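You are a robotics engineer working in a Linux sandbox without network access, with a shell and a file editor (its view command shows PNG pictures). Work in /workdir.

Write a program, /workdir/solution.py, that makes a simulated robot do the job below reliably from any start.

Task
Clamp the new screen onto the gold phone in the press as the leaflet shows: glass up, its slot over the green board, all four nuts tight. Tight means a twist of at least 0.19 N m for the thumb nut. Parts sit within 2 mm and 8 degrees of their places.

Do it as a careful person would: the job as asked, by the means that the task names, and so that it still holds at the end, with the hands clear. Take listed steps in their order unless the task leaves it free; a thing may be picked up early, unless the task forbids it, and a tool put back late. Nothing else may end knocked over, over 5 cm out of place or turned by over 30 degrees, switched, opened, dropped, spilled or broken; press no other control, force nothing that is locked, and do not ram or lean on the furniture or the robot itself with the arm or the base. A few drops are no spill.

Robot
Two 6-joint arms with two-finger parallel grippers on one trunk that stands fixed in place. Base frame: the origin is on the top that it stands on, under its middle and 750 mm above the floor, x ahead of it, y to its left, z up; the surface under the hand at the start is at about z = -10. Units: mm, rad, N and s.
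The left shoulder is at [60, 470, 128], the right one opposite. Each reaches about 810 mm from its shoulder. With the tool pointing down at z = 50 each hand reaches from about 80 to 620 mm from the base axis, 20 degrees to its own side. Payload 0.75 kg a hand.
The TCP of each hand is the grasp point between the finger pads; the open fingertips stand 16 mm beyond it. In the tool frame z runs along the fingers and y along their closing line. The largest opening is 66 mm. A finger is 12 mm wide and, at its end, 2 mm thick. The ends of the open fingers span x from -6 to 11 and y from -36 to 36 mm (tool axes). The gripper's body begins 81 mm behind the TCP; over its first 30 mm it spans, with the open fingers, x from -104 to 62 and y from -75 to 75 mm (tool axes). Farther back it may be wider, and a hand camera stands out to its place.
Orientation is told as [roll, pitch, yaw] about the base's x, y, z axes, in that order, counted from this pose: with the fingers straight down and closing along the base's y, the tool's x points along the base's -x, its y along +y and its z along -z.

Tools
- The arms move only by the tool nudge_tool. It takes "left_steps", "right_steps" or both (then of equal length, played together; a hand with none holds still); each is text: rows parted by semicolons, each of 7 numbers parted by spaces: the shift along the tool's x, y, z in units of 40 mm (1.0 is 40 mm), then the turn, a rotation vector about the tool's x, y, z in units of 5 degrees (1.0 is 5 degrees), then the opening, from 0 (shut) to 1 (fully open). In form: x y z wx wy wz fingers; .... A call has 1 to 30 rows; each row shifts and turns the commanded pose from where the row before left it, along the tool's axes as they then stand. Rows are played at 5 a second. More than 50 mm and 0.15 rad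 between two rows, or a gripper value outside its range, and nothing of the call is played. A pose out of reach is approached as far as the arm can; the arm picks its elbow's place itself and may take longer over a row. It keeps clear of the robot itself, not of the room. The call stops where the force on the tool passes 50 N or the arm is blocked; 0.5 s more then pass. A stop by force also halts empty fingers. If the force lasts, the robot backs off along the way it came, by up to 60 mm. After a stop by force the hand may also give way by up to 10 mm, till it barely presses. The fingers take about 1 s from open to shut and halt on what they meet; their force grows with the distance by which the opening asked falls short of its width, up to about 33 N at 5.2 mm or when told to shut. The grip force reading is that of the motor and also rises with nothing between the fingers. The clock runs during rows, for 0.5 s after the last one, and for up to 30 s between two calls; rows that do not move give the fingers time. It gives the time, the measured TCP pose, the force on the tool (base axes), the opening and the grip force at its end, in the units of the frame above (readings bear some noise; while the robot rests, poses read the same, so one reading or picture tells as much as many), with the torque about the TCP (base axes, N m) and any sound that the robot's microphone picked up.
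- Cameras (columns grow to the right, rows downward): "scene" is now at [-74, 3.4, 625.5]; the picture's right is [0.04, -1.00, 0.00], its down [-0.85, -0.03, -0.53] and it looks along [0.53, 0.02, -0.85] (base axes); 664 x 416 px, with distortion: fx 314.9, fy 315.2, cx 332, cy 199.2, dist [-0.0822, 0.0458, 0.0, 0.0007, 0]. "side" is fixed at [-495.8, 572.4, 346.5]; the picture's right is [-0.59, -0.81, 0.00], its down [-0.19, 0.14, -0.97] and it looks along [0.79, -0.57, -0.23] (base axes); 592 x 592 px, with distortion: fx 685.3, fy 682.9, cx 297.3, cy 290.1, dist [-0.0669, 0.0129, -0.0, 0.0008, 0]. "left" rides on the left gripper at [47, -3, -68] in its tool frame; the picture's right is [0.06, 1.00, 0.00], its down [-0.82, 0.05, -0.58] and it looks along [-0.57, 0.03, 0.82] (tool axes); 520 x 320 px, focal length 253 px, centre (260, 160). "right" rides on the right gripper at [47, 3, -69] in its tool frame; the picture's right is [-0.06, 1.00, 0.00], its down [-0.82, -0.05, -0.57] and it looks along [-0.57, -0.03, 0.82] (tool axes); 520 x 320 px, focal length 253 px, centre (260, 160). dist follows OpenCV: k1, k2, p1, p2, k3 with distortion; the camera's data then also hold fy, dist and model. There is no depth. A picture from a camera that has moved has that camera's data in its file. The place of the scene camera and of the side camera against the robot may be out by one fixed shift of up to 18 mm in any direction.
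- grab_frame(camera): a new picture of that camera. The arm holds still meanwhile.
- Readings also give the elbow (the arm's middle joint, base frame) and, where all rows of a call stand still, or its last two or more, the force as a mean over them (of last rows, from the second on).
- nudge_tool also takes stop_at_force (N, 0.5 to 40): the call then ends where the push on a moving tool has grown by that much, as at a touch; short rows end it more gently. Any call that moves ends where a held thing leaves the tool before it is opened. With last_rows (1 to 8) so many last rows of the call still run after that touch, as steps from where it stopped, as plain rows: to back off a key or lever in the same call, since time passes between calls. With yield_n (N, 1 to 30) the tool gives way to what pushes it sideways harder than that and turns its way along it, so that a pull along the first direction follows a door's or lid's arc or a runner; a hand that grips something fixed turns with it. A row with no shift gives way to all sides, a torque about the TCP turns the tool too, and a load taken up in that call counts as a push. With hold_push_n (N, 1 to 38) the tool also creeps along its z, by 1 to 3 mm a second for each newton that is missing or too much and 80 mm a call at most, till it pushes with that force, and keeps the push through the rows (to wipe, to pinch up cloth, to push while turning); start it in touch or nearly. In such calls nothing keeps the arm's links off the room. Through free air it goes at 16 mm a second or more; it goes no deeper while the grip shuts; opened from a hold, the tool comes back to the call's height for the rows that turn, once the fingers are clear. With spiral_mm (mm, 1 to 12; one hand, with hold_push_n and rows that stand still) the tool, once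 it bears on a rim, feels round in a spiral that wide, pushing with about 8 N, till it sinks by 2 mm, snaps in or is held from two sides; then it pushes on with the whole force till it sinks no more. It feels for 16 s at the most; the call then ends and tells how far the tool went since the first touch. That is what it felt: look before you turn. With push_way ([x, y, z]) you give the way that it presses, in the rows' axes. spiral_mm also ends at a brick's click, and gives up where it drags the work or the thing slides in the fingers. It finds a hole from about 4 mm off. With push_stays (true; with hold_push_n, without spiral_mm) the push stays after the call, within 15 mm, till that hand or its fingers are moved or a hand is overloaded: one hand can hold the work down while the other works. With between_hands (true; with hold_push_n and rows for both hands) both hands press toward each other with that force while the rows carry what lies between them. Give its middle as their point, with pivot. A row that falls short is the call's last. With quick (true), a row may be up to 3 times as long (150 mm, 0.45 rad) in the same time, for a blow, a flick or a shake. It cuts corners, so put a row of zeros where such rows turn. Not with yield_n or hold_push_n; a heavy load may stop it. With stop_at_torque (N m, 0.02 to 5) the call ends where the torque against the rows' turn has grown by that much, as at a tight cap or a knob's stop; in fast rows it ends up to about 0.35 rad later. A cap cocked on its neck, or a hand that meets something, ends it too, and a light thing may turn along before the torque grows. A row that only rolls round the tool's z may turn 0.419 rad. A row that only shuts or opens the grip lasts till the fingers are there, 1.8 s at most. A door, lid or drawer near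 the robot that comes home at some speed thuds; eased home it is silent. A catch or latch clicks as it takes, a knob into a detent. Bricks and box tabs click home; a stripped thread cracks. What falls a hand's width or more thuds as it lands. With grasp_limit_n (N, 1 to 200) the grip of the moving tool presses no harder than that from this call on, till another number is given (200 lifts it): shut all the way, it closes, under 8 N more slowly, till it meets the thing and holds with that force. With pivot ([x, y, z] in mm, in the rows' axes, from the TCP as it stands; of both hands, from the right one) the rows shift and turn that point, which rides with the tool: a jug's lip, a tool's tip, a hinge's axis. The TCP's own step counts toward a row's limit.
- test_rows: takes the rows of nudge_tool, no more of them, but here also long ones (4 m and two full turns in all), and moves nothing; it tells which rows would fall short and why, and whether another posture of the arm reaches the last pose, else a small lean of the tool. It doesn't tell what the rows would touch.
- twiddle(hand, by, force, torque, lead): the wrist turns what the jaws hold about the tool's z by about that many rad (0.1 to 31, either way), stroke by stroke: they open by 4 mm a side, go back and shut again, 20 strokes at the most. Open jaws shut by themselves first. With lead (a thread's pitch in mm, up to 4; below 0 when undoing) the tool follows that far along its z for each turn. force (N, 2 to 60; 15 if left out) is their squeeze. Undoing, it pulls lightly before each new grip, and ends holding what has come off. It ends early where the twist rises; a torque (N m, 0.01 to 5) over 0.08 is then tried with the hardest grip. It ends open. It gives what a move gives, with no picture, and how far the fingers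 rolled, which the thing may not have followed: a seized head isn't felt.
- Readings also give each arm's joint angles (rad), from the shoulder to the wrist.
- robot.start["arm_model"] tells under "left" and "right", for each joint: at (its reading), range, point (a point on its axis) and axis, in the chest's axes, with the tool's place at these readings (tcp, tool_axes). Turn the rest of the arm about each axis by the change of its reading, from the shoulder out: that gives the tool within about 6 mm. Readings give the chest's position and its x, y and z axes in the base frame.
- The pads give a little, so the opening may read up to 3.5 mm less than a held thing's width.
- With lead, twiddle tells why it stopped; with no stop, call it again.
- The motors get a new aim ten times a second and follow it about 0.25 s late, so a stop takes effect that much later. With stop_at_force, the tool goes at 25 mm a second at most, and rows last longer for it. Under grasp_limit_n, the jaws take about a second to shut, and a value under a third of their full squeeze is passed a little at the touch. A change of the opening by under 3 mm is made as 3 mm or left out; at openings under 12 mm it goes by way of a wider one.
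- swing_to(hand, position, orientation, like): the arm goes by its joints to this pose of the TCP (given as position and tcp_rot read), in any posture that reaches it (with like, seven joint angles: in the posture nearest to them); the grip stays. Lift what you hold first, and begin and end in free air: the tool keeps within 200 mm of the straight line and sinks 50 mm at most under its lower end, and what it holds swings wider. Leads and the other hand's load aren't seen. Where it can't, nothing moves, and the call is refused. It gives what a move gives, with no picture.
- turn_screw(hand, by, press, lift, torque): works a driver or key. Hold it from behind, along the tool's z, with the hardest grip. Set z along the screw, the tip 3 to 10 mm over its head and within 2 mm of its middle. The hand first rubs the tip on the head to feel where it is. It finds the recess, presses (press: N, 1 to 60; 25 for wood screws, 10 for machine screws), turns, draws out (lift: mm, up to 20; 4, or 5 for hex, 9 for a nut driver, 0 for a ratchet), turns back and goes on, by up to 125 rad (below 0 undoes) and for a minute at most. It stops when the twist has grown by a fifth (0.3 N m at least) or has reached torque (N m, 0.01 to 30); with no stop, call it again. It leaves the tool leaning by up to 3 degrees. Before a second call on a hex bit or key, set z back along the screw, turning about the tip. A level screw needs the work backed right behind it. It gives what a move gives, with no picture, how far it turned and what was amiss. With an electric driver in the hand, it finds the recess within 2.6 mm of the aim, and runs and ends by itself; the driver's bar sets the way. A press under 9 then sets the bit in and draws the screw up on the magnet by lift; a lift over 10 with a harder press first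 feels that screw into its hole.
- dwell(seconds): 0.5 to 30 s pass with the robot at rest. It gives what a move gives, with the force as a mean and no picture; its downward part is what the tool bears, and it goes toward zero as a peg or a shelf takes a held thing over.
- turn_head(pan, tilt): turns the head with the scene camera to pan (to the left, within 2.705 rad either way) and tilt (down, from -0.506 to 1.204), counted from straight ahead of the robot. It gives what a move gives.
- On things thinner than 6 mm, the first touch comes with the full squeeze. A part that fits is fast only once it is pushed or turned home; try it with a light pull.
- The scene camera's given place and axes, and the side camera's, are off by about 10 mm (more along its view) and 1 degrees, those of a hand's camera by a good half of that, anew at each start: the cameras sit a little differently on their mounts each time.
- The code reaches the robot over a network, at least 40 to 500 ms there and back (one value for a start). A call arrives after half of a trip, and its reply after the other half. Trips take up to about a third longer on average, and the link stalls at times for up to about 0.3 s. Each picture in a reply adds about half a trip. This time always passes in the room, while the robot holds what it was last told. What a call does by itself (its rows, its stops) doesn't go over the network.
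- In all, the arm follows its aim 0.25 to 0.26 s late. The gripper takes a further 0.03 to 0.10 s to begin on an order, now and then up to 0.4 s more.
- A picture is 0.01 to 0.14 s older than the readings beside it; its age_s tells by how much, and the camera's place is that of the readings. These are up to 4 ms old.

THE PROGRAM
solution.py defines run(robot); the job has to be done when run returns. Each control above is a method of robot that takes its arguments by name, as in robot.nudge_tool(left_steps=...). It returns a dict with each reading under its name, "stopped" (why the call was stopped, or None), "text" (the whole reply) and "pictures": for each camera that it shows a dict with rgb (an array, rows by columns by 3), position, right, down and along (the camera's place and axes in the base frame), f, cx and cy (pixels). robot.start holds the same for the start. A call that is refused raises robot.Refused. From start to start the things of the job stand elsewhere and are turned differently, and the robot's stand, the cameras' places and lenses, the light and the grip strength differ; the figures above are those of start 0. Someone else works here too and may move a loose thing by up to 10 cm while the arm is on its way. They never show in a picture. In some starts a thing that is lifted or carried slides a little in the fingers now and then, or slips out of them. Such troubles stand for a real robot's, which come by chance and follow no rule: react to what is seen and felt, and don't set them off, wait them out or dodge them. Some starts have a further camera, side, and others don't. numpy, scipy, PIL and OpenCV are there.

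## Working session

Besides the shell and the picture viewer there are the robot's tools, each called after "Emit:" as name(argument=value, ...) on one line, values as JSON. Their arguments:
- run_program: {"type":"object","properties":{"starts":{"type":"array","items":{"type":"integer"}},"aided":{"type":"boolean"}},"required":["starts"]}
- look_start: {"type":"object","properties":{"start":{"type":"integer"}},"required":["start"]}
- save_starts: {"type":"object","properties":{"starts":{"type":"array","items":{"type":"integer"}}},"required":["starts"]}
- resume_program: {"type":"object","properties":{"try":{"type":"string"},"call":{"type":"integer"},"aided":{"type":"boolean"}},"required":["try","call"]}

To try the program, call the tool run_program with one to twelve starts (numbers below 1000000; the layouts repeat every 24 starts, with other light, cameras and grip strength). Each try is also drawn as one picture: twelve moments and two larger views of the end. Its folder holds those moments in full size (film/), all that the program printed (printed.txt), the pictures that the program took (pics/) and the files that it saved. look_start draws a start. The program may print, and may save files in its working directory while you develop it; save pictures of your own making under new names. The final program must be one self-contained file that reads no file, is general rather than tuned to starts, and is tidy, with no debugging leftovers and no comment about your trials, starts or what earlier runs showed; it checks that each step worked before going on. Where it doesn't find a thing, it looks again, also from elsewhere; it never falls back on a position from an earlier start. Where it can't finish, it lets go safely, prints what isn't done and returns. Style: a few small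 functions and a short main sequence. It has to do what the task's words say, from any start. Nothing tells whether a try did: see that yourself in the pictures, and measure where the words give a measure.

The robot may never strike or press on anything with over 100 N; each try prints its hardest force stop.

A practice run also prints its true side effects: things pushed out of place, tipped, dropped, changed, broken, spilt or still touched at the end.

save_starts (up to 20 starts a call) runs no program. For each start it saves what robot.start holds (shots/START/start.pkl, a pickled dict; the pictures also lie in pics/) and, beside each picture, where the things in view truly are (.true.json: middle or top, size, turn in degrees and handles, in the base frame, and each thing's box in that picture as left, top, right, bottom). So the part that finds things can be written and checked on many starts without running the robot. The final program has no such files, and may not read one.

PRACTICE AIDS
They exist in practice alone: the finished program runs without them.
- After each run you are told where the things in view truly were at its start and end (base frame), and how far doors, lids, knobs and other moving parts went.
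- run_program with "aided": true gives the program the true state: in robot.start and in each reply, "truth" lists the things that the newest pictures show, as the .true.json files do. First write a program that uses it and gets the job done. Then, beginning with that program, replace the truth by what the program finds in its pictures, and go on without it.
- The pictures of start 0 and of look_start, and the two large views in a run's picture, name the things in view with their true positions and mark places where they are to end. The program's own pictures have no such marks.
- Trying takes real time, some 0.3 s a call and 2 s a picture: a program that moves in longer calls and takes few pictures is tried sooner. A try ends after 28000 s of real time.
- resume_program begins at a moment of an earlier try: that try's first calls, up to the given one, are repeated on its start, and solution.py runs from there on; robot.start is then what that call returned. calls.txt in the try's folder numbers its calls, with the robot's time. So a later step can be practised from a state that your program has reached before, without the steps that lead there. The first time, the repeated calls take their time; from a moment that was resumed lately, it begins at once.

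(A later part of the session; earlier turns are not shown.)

View /workdir/v/a.png

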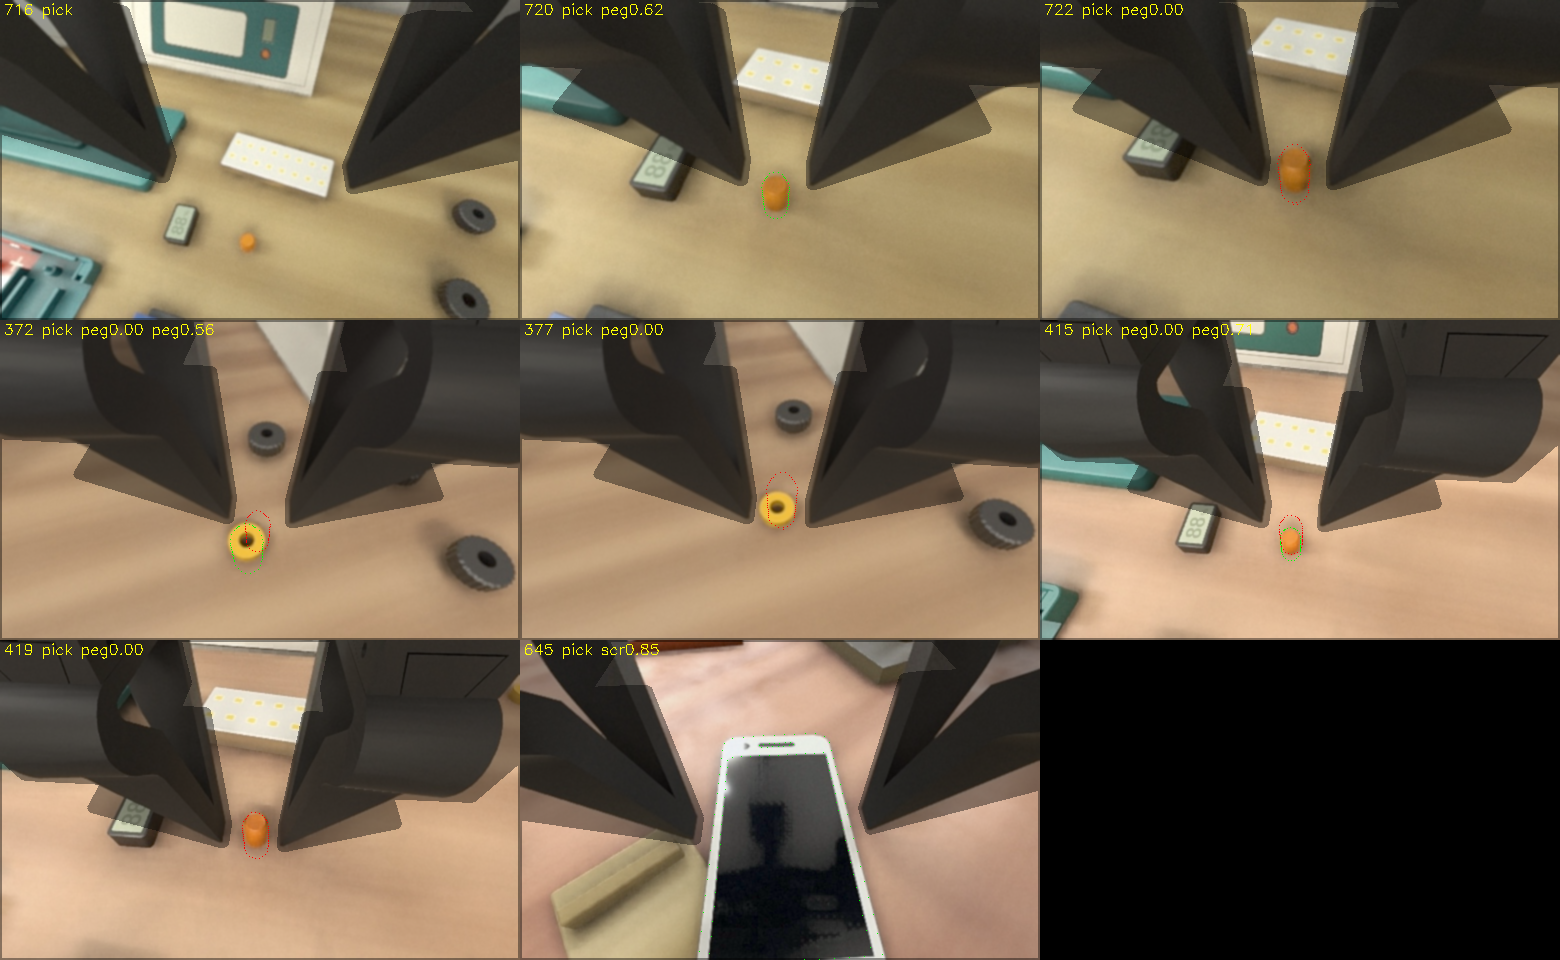

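```bash
cd /workdir && wc -l src/*.py && cat src/a_core.py
```

```text
  604 src/a_core.py
   66 src/b_find.py
   98 src/c_calib.py
  365 src/d_world.py
  124 src/e_plan.py
  271 src/f_act.py
  192 src/g_nuts.py
   84 src/h_job.py
 1804 total
"""Clamp a new screen onto a phone in a screw press, in the order of the press's leaflet.

Lengths are in mm and angles in rad. Poses are 4 x 4 matrices. A part's frame lies at the middle of
its underside. A hand's frame lies between the fingertips, with z toward the wrist and x away from
the hand's camera. The kit's measures are nominal; their common scale is measured at each start.
"""
from collections import namedtuple
from contextlib import suppress
from copy import copy
from itertools import islice, product

import cv2
import numpy as np
from numpy import pi
from numpy.linalg import inv, norm
from scipy.linalg import block_diag
from scipy.optimize import least_squares
from scipy.spatial.transform import Rotation


class Trouble(Exception):
    """A step did not work out."""


# ---------------------------------------------------------------- poses

def pose(place=(0, 0, 0), turn=(0, 0, 0)):
    frame = np.eye(4)
    frame[:3, :3] = cv2.Rodrigues(np.array(turn, float))[0]
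    frame[:3, 3] = place
    return frame


def level(place, yaw=0.0):
    return pose(place, (0, 0, yaw))


def from_axes(place, axes):
    return pose(place, Rotation.from_matrix(np.transpose(axes)).as_rotvec())


def twist(frame):
    return np.r_[frame[:3, 3], Rotation.from_matrix(frame[:3, :3]).as_rotvec()]


def apply(frame, points):
    return np.asarray(points) @ frame[:3, :3].T + frame[:3, 3]


def raised(frame, height):
    return pose((0, 0, height)) @ frame


def at_height(frame, height):
    return raised(frame, height - frame[2, 3])


def sized(frame, scale):
    return pose(frame[:3, 3] * (scale - 1)) @ frame


def bearing(vector):
    return np.arctan2(vector[1], vector[0])


def wrapped(angle):
    return (angle + pi) % (2 * pi) - pi


def apart(a, b):
    return norm(a[:2, 3] - b[:2, 3])


def spread(*deviations):
    return np.diag(np.square(deviations))


# ---------------------------------------------------------------- shapes

# Colours weigh a picture's red, green, blue and shine.
DARK = np.array([-1, -1, -1, 0]) / 3
GOLD = np.array([0.5, 0.3, -0.8, 0])
BLUE = np.array([-0.5, -0.2, 0.7, 0])
RED = np.array([0.8, -0.7, -0.1, 0])
GREEN = np.array([-0.6, 0.8, -0.2, 0])
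YELLOW = np.array([0.26, 0.66, -0.68, 0])
SHINE = np.array([0, 0, 0, 0.7])

DECK = 14
HOLES = [(68.5, 0), (50, 36), (50, -36), (-50, 36), (-50, -36), (-68.5, 0)]
STUDS = [(31, 48), (-31, -48), (31, -48), (-31, 48)]
STUD_TOP = 72
SLABS = {"phone": (124, 59, 8), "screen": (123.5, 58.5, 2.4), "pad": (123, 58, 6),
         "plate": (123, 58, 10), "bar": (122, 18, 10), "tray": (120, 74, 14), "cradle": (102, 47, 11),
         "press": (180, 124, DECK)}
ROUNDS = {"peg": [(9, 5.8), (30, 5.8), (36, 3.6)], "washer": [(0, 9.55), (6, 9.55)],
          "nut": [(3.8, 13.3), (12.8, 13.3), (14, 11.5)]}
STACK = {"phone": 2, "screen": 10, "pad": 12.4, "plate": 18.4}
PIN = 2.8
TOPPLED = pose((-20, 0, 6), (0, pi / 2, 0))
SLOPE = pose(turn=(0, -pi / 3, 0))


def block(xs, ys, zs):
    return np.stack(np.meshgrid(xs, ys, zs), -1).reshape(-1, 3)


def ring(x, y, z, radius, count=24):
    turn = np.arange(count) * 2 * pi / count
    return np.c_[x + radius * np.cos(turn), y + radius * np.sin(turn), np.full(count, z)]


def oblong(length, width, z, radius=0.01, x=0.0):
    turn = (np.arange(4)[:, None] + np.linspace(0, 1, 5)).ravel() * pi / 2
    signs = np.repeat([(1, 1), (-1, 1), (-1, -1), (1, -1)], 5, axis=0)
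    corners = signs * (length / 2 - radius, width / 2 - radius) + (x, 0)
    return np.c_[corners + radius * np.c_[np.cos(turn), np.sin(turn)], np.full(20, z)]


def edges(line, colour, count, closed=True):
    """Rows of point, tangent and the colour that the line's left side has more of."""
    line = np.vstack([line, line[:1]]) if closed else np.array(line, float)
    steps = np.diff(line, axis=0)
    ends = np.cumsum(norm(steps, axis=1))
    along = (np.arange(count) + 0.5) / count * ends[-1]
    index = np.searchsorted(ends, along)
    tangents = steps[index] / norm(steps[index], axis=1, keepdims=True)
    points = line[index + 1] - tangents * (ends[index] - along)[:, None]
    return np.c_[points, tangents, np.tile(colour, (count, 1))]


def silhouette(points, eye):
    """The points that bound a convex body, anticlockwise as the eye sees them."""
    back = (eye - points.mean(0)) / norm(eye - points.mean(0))
    across = np.cross((0.1, 1, 0.2), back)
    rays = (points - eye) / ((eye - points) @ back)[:, None]
    plane = np.c_[rays @ across, rays @ np.cross(back, across)]
    return points[cv2.convexHull(np.float32(plane * 1000), returnPoints=False).ravel()]


def hidden(spots, points, eye):
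    """Which of these spots the eye sees within the bounds of a convex body, or close beside them."""
    rays = silhouette(points, eye) - eye
    outward = np.cross(rays, np.roll(rays, -1, axis=0))
    return ((spots - eye) @ outward.T < 2 * norm(outward, axis=1)).all(1)


def body(kind):
    if kind == "toppled peg":
        return apply(TOPPLED, np.vstack([body("peg"), ring(0, 0, 0, PIN)]))
    if kind == "leaflet":
        return apply(SLOPE, block((5, 220), (-216, 216), 0))
    if kind in ROUNDS:
        return np.vstack([ring(0, 0, z, radius) for z, radius in ROUNDS[kind]])
    length, width, height = SLABS[kind]
    return np.vstack([oblong(length, width, z, 8 if 50 < width < 60 else 1) for z in (0, height)])


def press_edges(eye):
    rim = edges(oblong(180, 124, DECK), BLUE, 120)
    rim[np.cross(eye - rim[:, :3], rim[:, 3:6])[:, 2] > 0, 6:] -= 0.7 * DARK
    found = [rim, edges(oblong(116, 52, DECK + 2), DARK, 60)]
    found += [edges(ring(x, y, DECK, 2.95), DARK, 10) for x, y in HOLES]
    for x, y in STUDS:
        side = np.cross((0, 0, 1), eye - (x, y, 0))
        side *= 4.05 / norm(side)
        low, high = np.array([x, y, DECK + 35]), np.array([x, y, DECK + 47])
        found += [edges([low + side, high + side], -DARK, 5, False),
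                  edges([high - side, low - side], -DARK, 5, False)]
    return found


def peg_edges(eye):
    pin = edges(silhouette(np.vstack([ring(0, 0, z, PIN) for z in (0.5, 9)]), eye), GOLD, 20)
    points = pin[:, :3]
    crossing = points + (eye - points) * (9 - points[:, 2:]) / np.maximum(eye[2] - points[:, 2:], 1e-6)
    return [edges(silhouette(body("peg"), eye), GOLD, 48),
            pin[(points[:, 2] < 8) & (norm(crossing[:, :2], axis=1) > 6.5)]]


def outline(kind, eye):
    """The edges of a thing that an eye in its frame sees."""
    if kind == "press":
        return np.vstack(press_edges(eye))
    if kind == "peg":
        return np.vstack(peg_edges(eye))
    if kind == "toppled peg":
        rows = outline("peg", apply(inv(TOPPLED), eye))
        return np.c_[apply(TOPPLED, rows[:, :3]), rows[:, 3:6] @ TOPPLED[:3, :3].T, [SHINE] * len(rows)]
    if kind == "leaflet":
        line = apply(SLOPE, [(150, 216, 0), (0, 216, 0), (0, -216, 0), (150, -216, 0)])
        return edges(line, BLUE - DARK, 70, False)
    if kind == "corner":
        return edges([(-450, 0, 0), (0, 0, 0), (0, 300, 0)], GOLD, 80, False)
    top = body(kind)[:, 2].max()
    face = body(kind)[body(kind)[:, 2] == top]
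    if kind == "washer":
        shaded = norm(eye) < 180  # under the hand, its face is no brighter than its side
        rim = (silhouette(body(kind), eye), YELLOW) if shaded else (ring(0, 0, top, 9.9), GOLD - DARK)
        found = [edges(*rim, 48), edges(ring(0, 0, top, 4.3), DARK, 16)]
    elif kind == "nut":
        found = [edges(silhouette(body(kind), eye), DARK + BLUE, 48), edges(ring(0, 0, top, 4.25), DARK, 12)]
    elif kind == "phone":
        found = [edges(oblong(118, 54, top, 6), 0.6 * DARK + BLUE, 60),
                 edges(oblong(67.5, 40.2, top, 1, -11.6), DARK, 32),
                 edges(oblong(22.7, 43.5, top, x=43.2), GREEN, 32)]
    elif kind == "screen":
        found = [edges(face, BLUE - DARK, 60), edges(oblong(92, 51.5, top), DARK, 60),
                 edges(oblong(2.6, 19, top, 1.2, 53.8), DARK, 14)]
    elif kind == "bar":
        found = [edges(silhouette(body(kind), eye), RED, 70)]
        found += [edges(ring(x, 0, top, 4.1), DARK, 12) for x in (-48, 48)]
    elif kind == "tray":
        found = [edges(face, -DARK, 50)]
        found += [edges(ring(x, y, top, 3.5), DARK, 6) for x in (-42, 0, 42) for y in (-21, 21)]
    elif kind == "pad":
        found = [edges(silhouette(body(kind), eye), BLUE, 90)]
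    else:
        found = [edges(face, BLUE - 0.4 * DARK, 90)]
    return np.vstack(found)


def finger_corners(width, side, up):
    """A finger's section, up from its tip: near outer, near inner, far inner and far outer corner."""
    near, far = -8.25 - 0.2 * up, 1.7 + 0.362 * up
    inner, outer = side * (width / 2 + 0.1 * up), side * (width / 2 + 1.65 + 0.436 * up)
    return np.array([(near, outer, up), (near, inner, up), (far, inner, up), (far, outer, up)])


def finger_edges(width):
    found = []
    for side in (1, -1):
        tip, root = finger_corners(width, side, 0), finger_corners(width, side, 36)
        for line, count in (([root[0], tip[0]], 24), (tip[1:3], 10), ([tip[2], root[2]], 24)):
            found.append(edges(line[::side], DARK, count, False))
    return np.vstack(found)


# ---------------------------------------------------------------- pictures

EDGE_BIAS = 0.25


class View:
    """A picture with the pose of its camera. Its shine is what is golder or brighter than the ground around."""

    def __init__(self, picture, camera, fingers=()):
        rgb = cv2.GaussianBlur(np.float32(picture["rgb"]), (0, 0), 0.7)
        self.camera = camera
        self.focal = np.array([picture["f"], picture.get("fy", picture["f"])])
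        self.centre = np.array([picture["cx"], picture["cy"]]) - 0.5
        self.lens = picture.get("dist", (0, 0))
        self.free = np.pad(np.ones_like(rgb[4:, 4:, 0]), 2)
        self.free = self.without(fingers).free
        ground = np.uint8(np.where(self.free[..., None], rgb, np.median(rgb[self.free > 0], axis=0)))
        ground = cv2.medianBlur(ground, min(int(50 * self.focal[0] / abs(self.eye[2])), 150) | 1)
        excess = np.log((rgb + 12) / (ground + 12.0))
        shine = np.tanh(2.5 * np.maximum(excess @ np.c_[GOLD, -DARK][:3], 0).sum(-1))
        shine = cv2.morphologyEx(shine, cv2.MORPH_CLOSE, np.ones((3, 3)))
        self.image = np.float32(np.dstack([rgb + 12, 100 * np.exp(shine)]))
        self.log = np.log(self.image)

    @property
    def eye(self):
        return self.camera[:3, 3]

    def pixels(self, points):
        local = apply(inv(self.camera), points)
        flat = local[..., :2] / np.maximum(local[..., 2:], 1)
        square = np.minimum((flat ** 2).sum(-1, keepdims=True), 2)
        return flat * (1 + self.lens[0] * square + self.lens[1] * square ** 2) * self.focal + self.centre

    @staticmethod
    def read(image, pixels):
        """The image's values at these pixels; zero outside it."""
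        spots = np.float32(pixels).reshape(-1, 2)
        padded = np.resize(spots, (len(spots) // 512 + 1, 512, 2))
        values = cv2.remap(image, padded, None, cv2.INTER_LINEAR).reshape(-1, *image.shape[2:])
        return values[:len(spots)].reshape(pixels.shape[:-1] + image.shape[2:])

    def without(self, bodies):
        """This view, with what lies behind these convex bodies left out of all fits."""
        view = copy(self)
        view.free = self.free.copy()
        for points in bodies:
            hull = cv2.convexHull(np.int32(np.clip(self.pixels(points), -9999, 9999)))
            cv2.fillConvexPoly(view.free, hull, 0)
            cv2.polylines(view.free, [hull], True, 0, 7)
        return view

    def edge_gaps(self, spots, normals, colours, reach):
        """How far along each normal an edge lies, which spots are in view and which have an edge."""
        steps = np.arange(-reach - 1, reach + 1.1, 0.5)
        strip = self.read(self.image, spots[:, None] + steps[:, None] * normals[:, None])
        slope = (strip[:, :-2] - strip[:, 2:]) / (strip.mean(1, keepdims=True) + 1)
        strength, steps = np.einsum("nsc,nc->ns", slope, colours), steps[1:-1]
        low, mid, high = strength[:, :-2], strength[:, 1:-1], strength[:, 2:]
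        peaks = mid * (mid >= low) * (mid >= high) * np.exp(-0.5 * (steps[1:-1] / reach) ** 2)
        best = np.arange(len(spots)), peaks.argmax(1)
        shift = (low - high)[best] / np.minimum((low - 2 * mid + high)[best], -1e-9) / 4
        gaps = steps[1:-1][best[1]] + np.clip(shift, -0.5, 0.5)
        seen = self.read(self.free, spots) > 0.99
        return gaps, seen, seen & (peaks[best] > 0.02)

    def fit(self, shape, guess, doubt, slop, about=None):
        """The pose near the guess at which a shape's edges meet the picture's.

        doubt is the guess's covariance as a twist in its own frame, or in the frame `about`; slop is
        how far its edges may lie from their places. Also gives the share of the edges in view that
        are met, and the doubt that is left.
        """
        about = guess if about is None else about
        inside, prior, state = inv(about) @ guess, block_diag(inv(doubt), EDGE_BIAS ** -2), np.zeros(7)
        widest = max(slop * self.focal[0] / norm(self.eye - guess[:3, 3]), 2.5)

        def placed(x):
            return about @ pose(x[:3], x[3:6]) @ inside

        for reach in [*np.geomspace(widest, 2, 2 + int(2.5 * np.log(widest / 2))), 2]:
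            rows = shape(apply(inv(placed(state)), self.eye))
            spots = self.pixels(apply(placed(state), rows[:, :3]))
            along = self.pixels(apply(placed(state), rows[:, :3] + 0.1 * rows[:, 3:6])) - spots
            normals = along[:, ::-1] * (-1, 1) / (norm(along, axis=1, keepdims=True) + 1e-9)
            gaps, seen, found = self.edge_gaps(spots + state[6] * normals, normals, rows[:, 6:], reach)
            moved = [self.pixels(apply(placed(state + step), rows[:, :3])) for step in np.eye(7)[:6] * 1e-4]
            slopes = np.c_[((moved - spots) * normals).sum(-1).T * 1e4, np.ones(len(rows))]
            step = np.zeros(7)
            for _ in range(8):
                weights = found / (1 + ((gaps - slopes @ step) * 4 / reach) ** 2)
                weights *= 4 * min(1, 30 / (weights.sum() + 1))
                left = inv(slopes.T * weights @ slopes + prior)
                step = left @ (slopes.T * weights @ gaps - prior @ state)
            state += step
        met = found & (abs(gaps - slopes @ step) < 0.9)
        return placed(state), met.sum() / max(seen.sum(), 10, 0.1 * len(rows)), left[:6, :6]

    def match(self, shape, eye, places, yaws, gap):
        """Scores a shape, seen from this eye, at many level poses by the contrast across its edges."""
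        rows = shape(eye)
        inward = np.cross(eye - rows[:, :3], rows[:, 3:6])
        inward *= gap / norm(inward, axis=1, keepdims=True)
        pairs = np.array([rows[:, :3] + inward, rows[:, :3] - inward])
        scores, chosen = np.zeros(len(places)), np.arange(len(places))
        for stride in (5, 1):
            x, y, z = np.moveaxis(pairs[:, ::stride], -1, 0)
            for part in np.array_split(chosen, len(chosen) // 4000 + 1):
                cos, sin = np.cos(yaws[part, None, None]), np.sin(yaws[part, None, None])
                turned = np.stack([cos * x - sin * y, sin * x + cos * y, z + 0 * cos], -1)
                spots = self.pixels(turned + places[part, None, None])
                values, seen = self.read(self.log, spots), self.read(self.free, spots).min(1) > 0.99
                contrast = np.tanh(((values[:, 0] - values[:, 1]) * rows[::stride, 6:]).sum(-1) / 0.2)
                scores[part] = (contrast * seen).sum(1) / np.maximum(seen.sum(1), 0.7 * x.shape[1])
            chosen = np.argsort(-scores)[:1500] if stride > 1 else chosen[np.argsort(-scores[chosen])]
        return [(level(places[index], yaws[index]), scores[index]) for index in chosen]


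# ---------------------------------------------------------------- arms

TIPS = pose((0, 0, 16), (0, pi, 0))
FULL_OPENING = 66
WRIST = (0, 0, 216)
PADS = np.array([-2.5, 0, 0])
SPAN = 599
GRIPPER = np.vstack([block((-62, -46, -31), (-21, -7, 7, 21), (68, 97)),
                     block((-32, 0, 32), np.linspace(-75, 75, 11), (97, 130)),
                     block((55, 80, 104), (-30, 0, 30), (108, 150))]
                    + [ring(0, 0, z, 48, 10) for z in (170, 220, 260)])


def finger_bodies(width):
    for side in (1, -1):
        corners = [finger_corners(width, side, up) for up in (0, 45)]
        yield np.vstack(corners + [corners[1] + (-8, 0, 5)])
        yield block((-22, 16), side * (width / 2 + np.array([8, 34])), (56, 85))


def camera_of(picture):
    return from_axes(picture["position"], [picture[axis] for axis in ("right", "down", "along")])


class Arm:
    """An arm with the errors of its joints' zeros and of its camera's mount taken out."""

    def __init__(self, robot, name):
        model, used = robot.start["arm_model"][name], [0, 1, 3, 4, 5, 6]
        chest = np.array(robot.start["chest position"])
        self.robot, self.name, self.side = robot, name, 1 if name == "left" else -1
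        self.zero, self.axes = np.array(model["at"])[used], np.array(model["axis"])[used]
        self.axes /= norm(self.axes, axis=1, keepdims=True)
        self.pivots = np.array(model["point"])[used] + chest
        self.home = from_axes(model["tcp"] + chest, model["tool_axes"]) @ TIPS
        self.limits = np.array(model["range"])[used]
        self.offsets, self.lead, self.opening = np.zeros(6), np.zeros(6), FULL_OPENING
        self.note(robot.start)
        self.mount = inv(self.hand) @ camera_of(robot.start["pictures"][name])
        self.told_mount, self.snaps = self.mount, 1

    def forward(self, joints):
        """The hand's pose at these joint angles, and its Jacobian."""
        frame, axes, pivots = np.eye(4), [], []
        for axis, pivot, angle in zip(self.axes, self.pivots, joints - self.zero):
            axes.append(frame[:3, :3] @ axis)
            pivots.append(apply(frame, pivot))
            frame = frame @ pose(pivot, axis * angle) @ pose(-pivot)
        frame = frame @ self.home
        return frame, np.c_[np.cross(axes, frame[:3, 3] - pivots), axes].T

    def solve(self, target, joints):
        for _ in range(60):
            frame, jacobian = self.forward(joints)
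            step = np.linalg.solve(jacobian, np.r_[(target - frame)[:3, 3], twist(target @ inv(frame))[3:]])
            joints = joints + step / max(1, abs(step).max() / 0.3)
            if abs(step).max() < 1e-5:
                return joints
        raise Trouble("a pose is out of the %s arm's reach" % self.name)

    def note(self, reply):
        place, angles = reply[self.name + "_position"], reply[self.name + "_tcp_rot"]
        tool = pose(place, Rotation.from_euler("xyz", angles).as_rotvec()) @ pose(turn=(0, pi, 0))
        self.joints = self.solve(tool @ TIPS, np.delete(reply[self.name + "_joint angles"], 2))
        self.width, self.stopped, self.verdicts = reply[self.name + "_width"], reply.get("stopped"), {}
        self.support, self.held_off = reply[self.name + "_wrist_force"][2], "robot's body" in reply.get("text", "")
        *self.tipping, self.torque = reply[self.name + "_wrist_torque"]

    @property
    def hand(self):
        return self.forward(self.joints + self.offsets)[0]

    @property
    def roll(self):
        return self.side * self.joints[5]

    def outward(self, frame):
        """The way from the shoulder to the wrist with the hand at this pose."""
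        return apply(frame, WRIST) - self.pivots[1]

    def within_reach(self, frame):
        """This pose, drawn in as far as the arm needs, or pushed out till the elbow is clear of the wall."""
        way, radii = self.outward(frame), np.arange(160, 400, 5)
        heading = way[:2] / norm(way[:2])
        lean = np.arctan2(way[2], radii) + np.arccos(np.minimum(np.hypot(way[2], radii) / SPAN, 1)) + 0.28
        nearest = radii[np.argmax(50 * abs(heading[0]) - 320 * np.cos(lean) * heading[1] < 125)]
        radius = np.clip(norm(way[:2]), nearest, np.sqrt(max(SPAN ** 2 - way[2] ** 2, 0)))
        return pose((*heading * radius - way[:2], 0)) @ frame

    def posture(self, frame):
        """The motor angles that put the hand at this pose."""
        joints = self.solve(frame, np.array([bearing(self.outward(frame)), 0.4, 1.4, 0, 1.4, 0]))
        if wrapped(joints[4]) < 0:
            joints = self.solve(frame, joints * (1, 1, 1, 1, -1, 1) + (0, 0, 0, pi, 0, pi))
        return wrapped(joints - self.offsets)

    def reaches(self, frame):
        """Whether the arm can hold this pose clear of its joints' limits and of a straight wrist."""
        if apart(self.within_reach(frame), frame) > 2:
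            return False
        try:
            joints = self.posture(frame)
        except Trouble:
            return False
        inside = (self.limits[:, 0] + 0.07 < joints) & (joints < self.limits[:, 1] - 0.07)
        return inside.all() and joints[2] > 0.3 and abs(joints[3]) < 1.7 and joints[4] > 0.4

    def allowed(self, over, frame, margin):
        """Whether the robot lets the arm come down to a pose near its body, and stray this far from it."""
        key = (margin, *np.round(twist(frame) / np.repeat([1, 0.02], 3)))
        if key not in self.verdicts:
            self.verdicts[key] = False
            strays = [self.within_reach(pose(place) @ frame) for place in ring(0, 0, -2 - margin / 2, margin, 4)]
            with suppress(Trouble):
                path = [*np.linspace(self.joints + self.lead, self.posture(over), 6), *map(self.posture, strays)]
                reply = self.robot.test_rows(**self.steps((*self.row(a, b), 1) for a, b in zip(path, path[1:])))
                short_rows, _, reason = reply["text"].partition("(")
                self.verdicts[key] = "robot's body" not in reason or set(short_rows).isdisjoint("56789")
        return self.verdicts[key]

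    def sight_line(self, frame):
        """Points on the way from the camera to the fingertips, with the hand at this pose."""
        return apply(frame, np.linspace(self.mount[:3, 3], PADS - (0, 0, 8), 25)[:18])

    def viewpoint(self, point, height, back, swing=0.0):
        """A pose that shows a point between the fingers, from about this far above and back from it."""
        place = apply(level(point, bearing(point - self.pivots[1]) + swing), (-back, 0, height))
        for _ in range(4):
            way = point - place
            pitch = 0.4 - np.arctan2(norm(way[:2]), height)
            frame = self.within_reach(level(place, bearing(way)) @ pose(turn=(0, pitch, 0)))
            place = frame[:3, 3]
        return frame

    def slack(self):
        """How far each joint's command has to lead it before friction lets it move."""
        stretch = (norm(self.outward(self.hand)[:2]) / 575) ** 2
        return np.array([3.5, 6 + 9 * stretch, 5 + 4 * stretch, 1.5, 1.5, 4]) / 1000

    def route(self, joints, target, pace):
        """Motor angles along a straight line; the wrist rolls the way that stays within its range."""
        start, goal = self.forward(joints + self.offsets)[0], self.posture(target)
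        roll = goal[5] - joints[5]
        end = self.forward(np.r_[goal[:5], joints[5]] + self.offsets)[0]
        shift, turn = (end - start)[:3, 3], twist(inv(start) @ end)[3:]
        count = int(np.ceil(1.25 * max(norm(shift) / pace, (norm(turn) + abs(roll)) / 0.125) + 1e-9))
        path, joints = [], joints + self.offsets
        for share in np.arange(1, count + 1) / count:
            share -= np.sin(2 * pi * share) / (8 * pi)
            joints = self.solve(pose(shift * share) @ start @ pose(turn=turn * share), joints)
            path.append(joints - self.offsets + np.eye(6)[5] * roll * share)
        return path

    def row(self, start, end):
        """The step between two sets of motor angles, in nudge_tool's units."""
        tools = [self.forward(joints)[0] @ inv(TIPS) for joints in (start, end)]
        return twist(inv(tools[0]) @ tools[1]) / np.repeat([40, np.radians(5)], 3)

    def steps(self, rows):
        return {self.name + "_steps": "; ".join(" ".join("%.5f" % value for value in row) for row in rows)}

    def send(self, rows, aim, options):
        self.note(self.robot.nudge_tool(**self.steps(rows), **options))
        self.lead = np.zeros(6) if self.stopped else aim - self.joints

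    def play(self, aims, **options):
        """Leads the joints' commands through these angles, from the present command on."""
        path = [self.joints + self.lead]
        for aim in aims:
            shift, turn = norm(self.row(path[-1], aim).reshape(2, 3), axis=1)
            path += list(np.linspace(path[-1], aim, 2 + int(max(shift / 1.2, turn / 1.65)))[1:])
        for start in range(0, len(path) - 1, 30):
            part = path[start:start + 31]
            rows = [(*self.row(a, b), self.opening / FULL_OPENING) for a, b in zip(part, part[1:])]
            self.send(rows, part[-1], options)
            if self.stopped:
                break

    def push(self, *targets, pace=35, **options):
        """Moves along straight lines, on which the hand may meet something."""
        slack, path, lead, aims = self.slack(), [self.joints], self.lead, []
        for target in targets:
            path += self.route(path[-1], target, pace)
            path += path[-1:] * 2
        for start, end in zip(path, path[1:]):
            lead = np.clip(lead + 8 * (end - start), -slack, slack)
            aims += [end + lead] if aims else [start + lead, end + lead]
        self.play(aims + aims[-1:], **options)
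        return lead

    def move(self, *targets, pace=35):
        """Moves through free air, where nothing but friction keeps the joints from their commands."""
        self.lead = self.push(*targets, pace=pace)
        if self.stopped:
            raise Trouble("the %s arm was stopped: %s" % (self.name, self.stopped))

    def travel(self, target, height):
        """Goes to a pose, crossing the table no lower than this height."""
        low = [frame for frame in (self.hand, target) if frame[2, 3] < height - 5]
        self.move(*(self.within_reach(at_height(frame, height)) for frame in low), target)

    def trim(self, point, shift):
        """Shifts a point of the hand's frame sideways, by the wrist alone."""
        frame, jacobian = self.forward(self.joints + self.offsets)
        lever = frame[:3, :3] @ point
        slopes = (jacobian[:3] + np.cross(jacobian[3:].T, lever).T)[:2, 3:5]
        lead = self.lead
        self.play([self.joints + lead + np.r_[0, 0, 0, np.linalg.solve(slopes, shift), 0]] * 3)
        self.lead = lead
        self.snap()

    def swivel(self, point, angle):
        """Turns the hand clockwise about a point of its frame."""
        aim = self.joints + self.lead
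        self.play([self.solve(self.forward(aim)[0] @ level(point, -angle) @ pose(-point), aim)])

    def ease(self):
        """Takes the push out of the joints' commands."""
        self.play([self.joints])

    def bear(self, force, **options):
        """Pushes down; a little backward too, or else slanting fingers would slide ahead."""
        way = inv(self.hand @ inv(TIPS))[:3, :3] @ (*self.hand[:2, 2] / 2, -1)
        self.play([self.joints + self.lead] * 8, hold_push_n=force, push_way=(way / norm(way)).tolist(), **options)

    def grip(self, opening, **options):
        self.opening = min(opening, FULL_OPENING)
        self.play([self.joints + self.lead] * 2, **options)

    def turn(self, angle):
        """Rolls the wrist clockwise."""
        count = int(abs(angle) / 0.415) + 1
        row = (0, 0, 0, 0, 0, np.degrees(angle / count) / 5, self.opening / FULL_OPENING)
        self.send([row] * count, self.joints + self.lead - np.eye(6)[5] * self.side * angle, {})

    def snap(self):
        """A picture from the hand; its camera's place also gives the finest reading of the joints."""
        picture = self.robot.grab_frame(camera=self.name)["pictures"][self.name]
        self.snaps += 1
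        drift = twist(inv(self.forward(self.joints)[0] @ self.told_mount) @ camera_of(picture)) / self.snaps
        self.told_mount = self.told_mount @ pose(drift[:3], drift[3:])
        self.joints = self.solve(camera_of(picture) @ inv(self.told_mount), self.joints)
        return picture

    def look(self):
        picture = self.snap()
        fingers = [apply(self.hand, points) for points in finger_bodies(self.width)]
        return View(picture, self.hand @ self.mount, fingers)
```

```bash
cd /workdir && cat src/b_find.py src/c_calib.py
```

```text
# ---------------------------------------------------------------- finding things

def scaled(kind, scale):
    return lambda eye: outline(kind, eye / scale) * np.r_[np.ones(3) * scale, np.ones(7)]


def seeds(view, kind, floor, step):
    """Places whose colour in the view suits this kind of thing; floor gives their heights."""
    x, y = np.mgrid[-60:660:step, -680:680:step]
    places = np.stack(np.broadcast_arrays(x, y, floor(x, y)), -1)
    spots = view.pixels(places + (0, 0, 20 if kind == "peg" else 8))
    seen = (view.read(view.free, spots) > 0.99) & (norm(places - view.eye, axis=-1) < 1.6 * view.eye[2])
    if not seen.any():
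        return places[seen]
    red, green, blue, shine = np.moveaxis(view.read(view.log, spots), -1, 0)
    warmth, wood = red - blue, np.median((red - blue)[seen])
    suits = {"peg": warmth > wood + 0.35, "washer": warmth > wood + 0.1, "pad": warmth < -0.35,
             "toppled peg": (warmth > wood - 0.1) & (shine > 4.95), "bar": red - green > 0.55, "leaflet": x > 350,
             "tray": (warmth > 0.2) & (red > np.median(red[seen]))}.get(kind, abs(warmth) < 0.3)
    size = {"press": 80, "bar": 10, "peg": 6, "toppled peg": 8, "washer": 18, "nut": 20}.get(kind, 40)
    share = cv2.blur(np.float32(suits & seen), (size // step, size // step))
    return places[share > (0.35 if size < 30 else 0.6)]


def likely_poses(view, kind, scale, floor, step, count):
    """Level poses at which the view may show a kind of thing, best first."""
    places = seeds(view, kind, floor, step)
    if kind in ROUNDS:
        eye, yaws = np.array([200, 0, 330]), bearing((view.eye - places).T)
    else:
        turns = {"leaflet": np.arange(-0.6, 0.6, 0.04), "toppled peg": np.arange(0, 2 * pi, 0.2)}.get(
            kind, np.arange(0, 2 * pi if kind in ("phone", "screen") else pi, step / 60))
        eye, yaws = np.array([0, 0, 2000]), np.tile(turns, len(places))
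        places = np.repeat(places, len(turns), axis=0)
    return distinct(view.match(scaled(kind, scale), eye, places, yaws, 0.8 * step), count)


def distinct(matches, count):
    """The poses of the best matches that lie apart from each other."""
    found = []
    for frame, score in matches:
        if score > 0.25 and len(found) < count and all(apart(frame, other) > 12 for other in found):
            found.append(frame)
    return found


def contrast(view, shape, frame):
    view = copy(view)
    view.camera = inv(frame) @ view.camera
    return view.match(shape, view.eye, np.zeros((1, 3)), np.zeros(1), 2)[0][1]


def sight_press(view, table):
    """The press in a view whose camera's pose and the kit's scale are only roughly known."""
    fits = []
    for scale in (0.8, 0.88, 0.96, 1.05, 1.15):
        shape = scaled("press", scale)
        for guess in likely_poses(view, "press", scale, lambda x, y: table, 10, 2):
            frame, share, _ = view.fit(shape, guess, spread(15, 15, 20, 0.06, 0.06, 0.1), 12)
            if share > 0.6 and contrast(view, shape, frame) > 0.25:
                fits.append((share, frame, scale))
    if not fits:
        raise Trouble("the press is not in view")
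    return max(fits, key=lambda fit: fit[0])[1:]


# ---------------------------------------------------------------- calibration

PRESS_VIEWS = [(185, 80, 0), (135, 90, 0), (125, 50, 1.2), (140, 130, 0.9), (230, 170, 0),
               (140, 130, -0.9), (125, 50, -1.2), (125, 25, 0)]
CLEAR = 135


def park(arm, table):
    arm.travel(level((300, 400 * arm.side, table + 190)), table + CLEAR)


def measure_mount(arm):
    """Finds where the camera sits from the fingers' outline in its pictures."""
    shifts = np.mgrid[-18:19:1.5, -18:19:1.5, -24:25:3].reshape(3, -1).T
    fits = []
    for opening in (30, 48, FULL_OPENING):
        arm.grip(opening)
        view = View(arm.snap(), arm.mount)
        fingers = lambda eye: finger_edges(arm.width)
        guess = view.match(fingers, view.eye, shifts, np.zeros(len(shifts)), 1)[0][0]
        frame, share, _ = view.fit(fingers, guess, spread(3, 3, 3, 0.004, 0.004, 0.004), 1.5, arm.mount)
        if share > 0.7:
            fits.append(twist(inv(frame)))
    if not fits:
        raise Trouble("the %s camera does not show the fingers clearly" % arm.name)
    shift = np.median(fits, axis=0)
    arm.mount = pose(shift[:3], shift[3:]) @ arm.mount


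class Calibration:
    """Fits the joints' zeros, the cameras' mounts, the press's pose and the kit's scale to sightings."""

    def __init__(self, arms, press):
        self.arms, self.mounts, self.sightings = arms, [arm.mount for arm in arms], []
        self.prior = np.r_[np.zeros(24), press[:3, 3], bearing(press[:, 0]), 1]
        self.leeway = np.r_[np.tile([0.04] * 6 + [0.5] * 3 + [0.004] * 3, 2), 20, 20, 6, 0.05, 0.06]
        self.state = self.prior
        self.take(self.state)

    def take(self, state):
        for arm, mount, values in zip(self.arms, self.mounts, state[:24].reshape(2, 12)):
            arm.offsets, arm.mount = values[:6], mount @ pose(values[6:9], values[9:])
        self.press, self.scale = level(state[24:27], state[27]), state[28]

    def errors(self, state):
        """Where each sighting puts the press, as a twist from where it is taken to be."""
        self.take(state)
        return np.array([twist(inv(self.press) @ arm.forward(joints + arm.offsets)[0] @ arm.mount
                               @ sized(seen, self.scale)) for arm, joints, seen in self.sightings])

    def add(self, arm, view):
        scale, doubt = self.scale, spread(10, 10, 10, 0.04, 0.04, 0.04)
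        frame, share, _ = view.fit(scaled("press", scale), self.press, doubt, 9)
        if share < 0.7:
            frame, scale = sight_press(view, self.press[2, 3])
        if frame[:3, 0] @ self.press[:3, 0] < 0:
            frame = frame @ level((0, 0, 0), pi)
        seen = inv(view.camera) @ view.fit(scaled("press", scale), frame, 4 * doubt, 2)[0]
        self.sightings.append((arm, arm.joints, sized(seen, 1 / scale)))
        self.state = least_squares(self.misfit, self.state, x_scale=self.leeway, max_nfev=8).x
        self.take(self.state)

    def circle(self, arm):
        """Looks at the press from all the sides that an arm reaches; gives the number of sightings."""
        for height, back, swing in PRESS_VIEWS:
            target = arm.viewpoint(self.press[:3, 3], height, back, swing)
            if arm.reaches(target):
                arm.move(target)
                with suppress(Trouble):
                    self.add(arm, arm.look())
        park(arm, self.press[2, 3])
        return sum(sighting[0] is arm for sighting in self.sightings)

    def misfit(self, state):
        errors = self.errors(state) / (0.3, 0.3, 0.5, 0.003, 0.003, 0.002)
        return np.r_[errors.ravel(), (state - self.prior) / self.leeway]


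def scene_view(robot, pan=0.0, tilt=1.0):
    robot.turn_head(pan=pan, tilt=tilt)
    picture = robot.grab_frame(camera="scene")["pictures"]["scene"]
    return View(picture, camera_of(picture))


def calibrate(robot, arms):
    """Sights the press with both hands' cameras, again if the sightings do not agree."""
    for pan in (0, -0.3, 0.3):
        with suppress(Trouble):
            view = scene_view(robot, pan)
            frame = sight_press(view, -5)[0]
            way = frame[:3, 3] - view.eye
            fit = Calibration(arms, level(view.eye + way * (-5 - view.eye[2]) / way[2], bearing(frame[:, 0])))
            if min(fit.circle(arm) for arm in arms) >= 4 and abs(fit.errors(fit.state)[:, :3]).max() < 2:
                return fit
            fit.take(fit.prior)
    raise Trouble("the press was not found")
```

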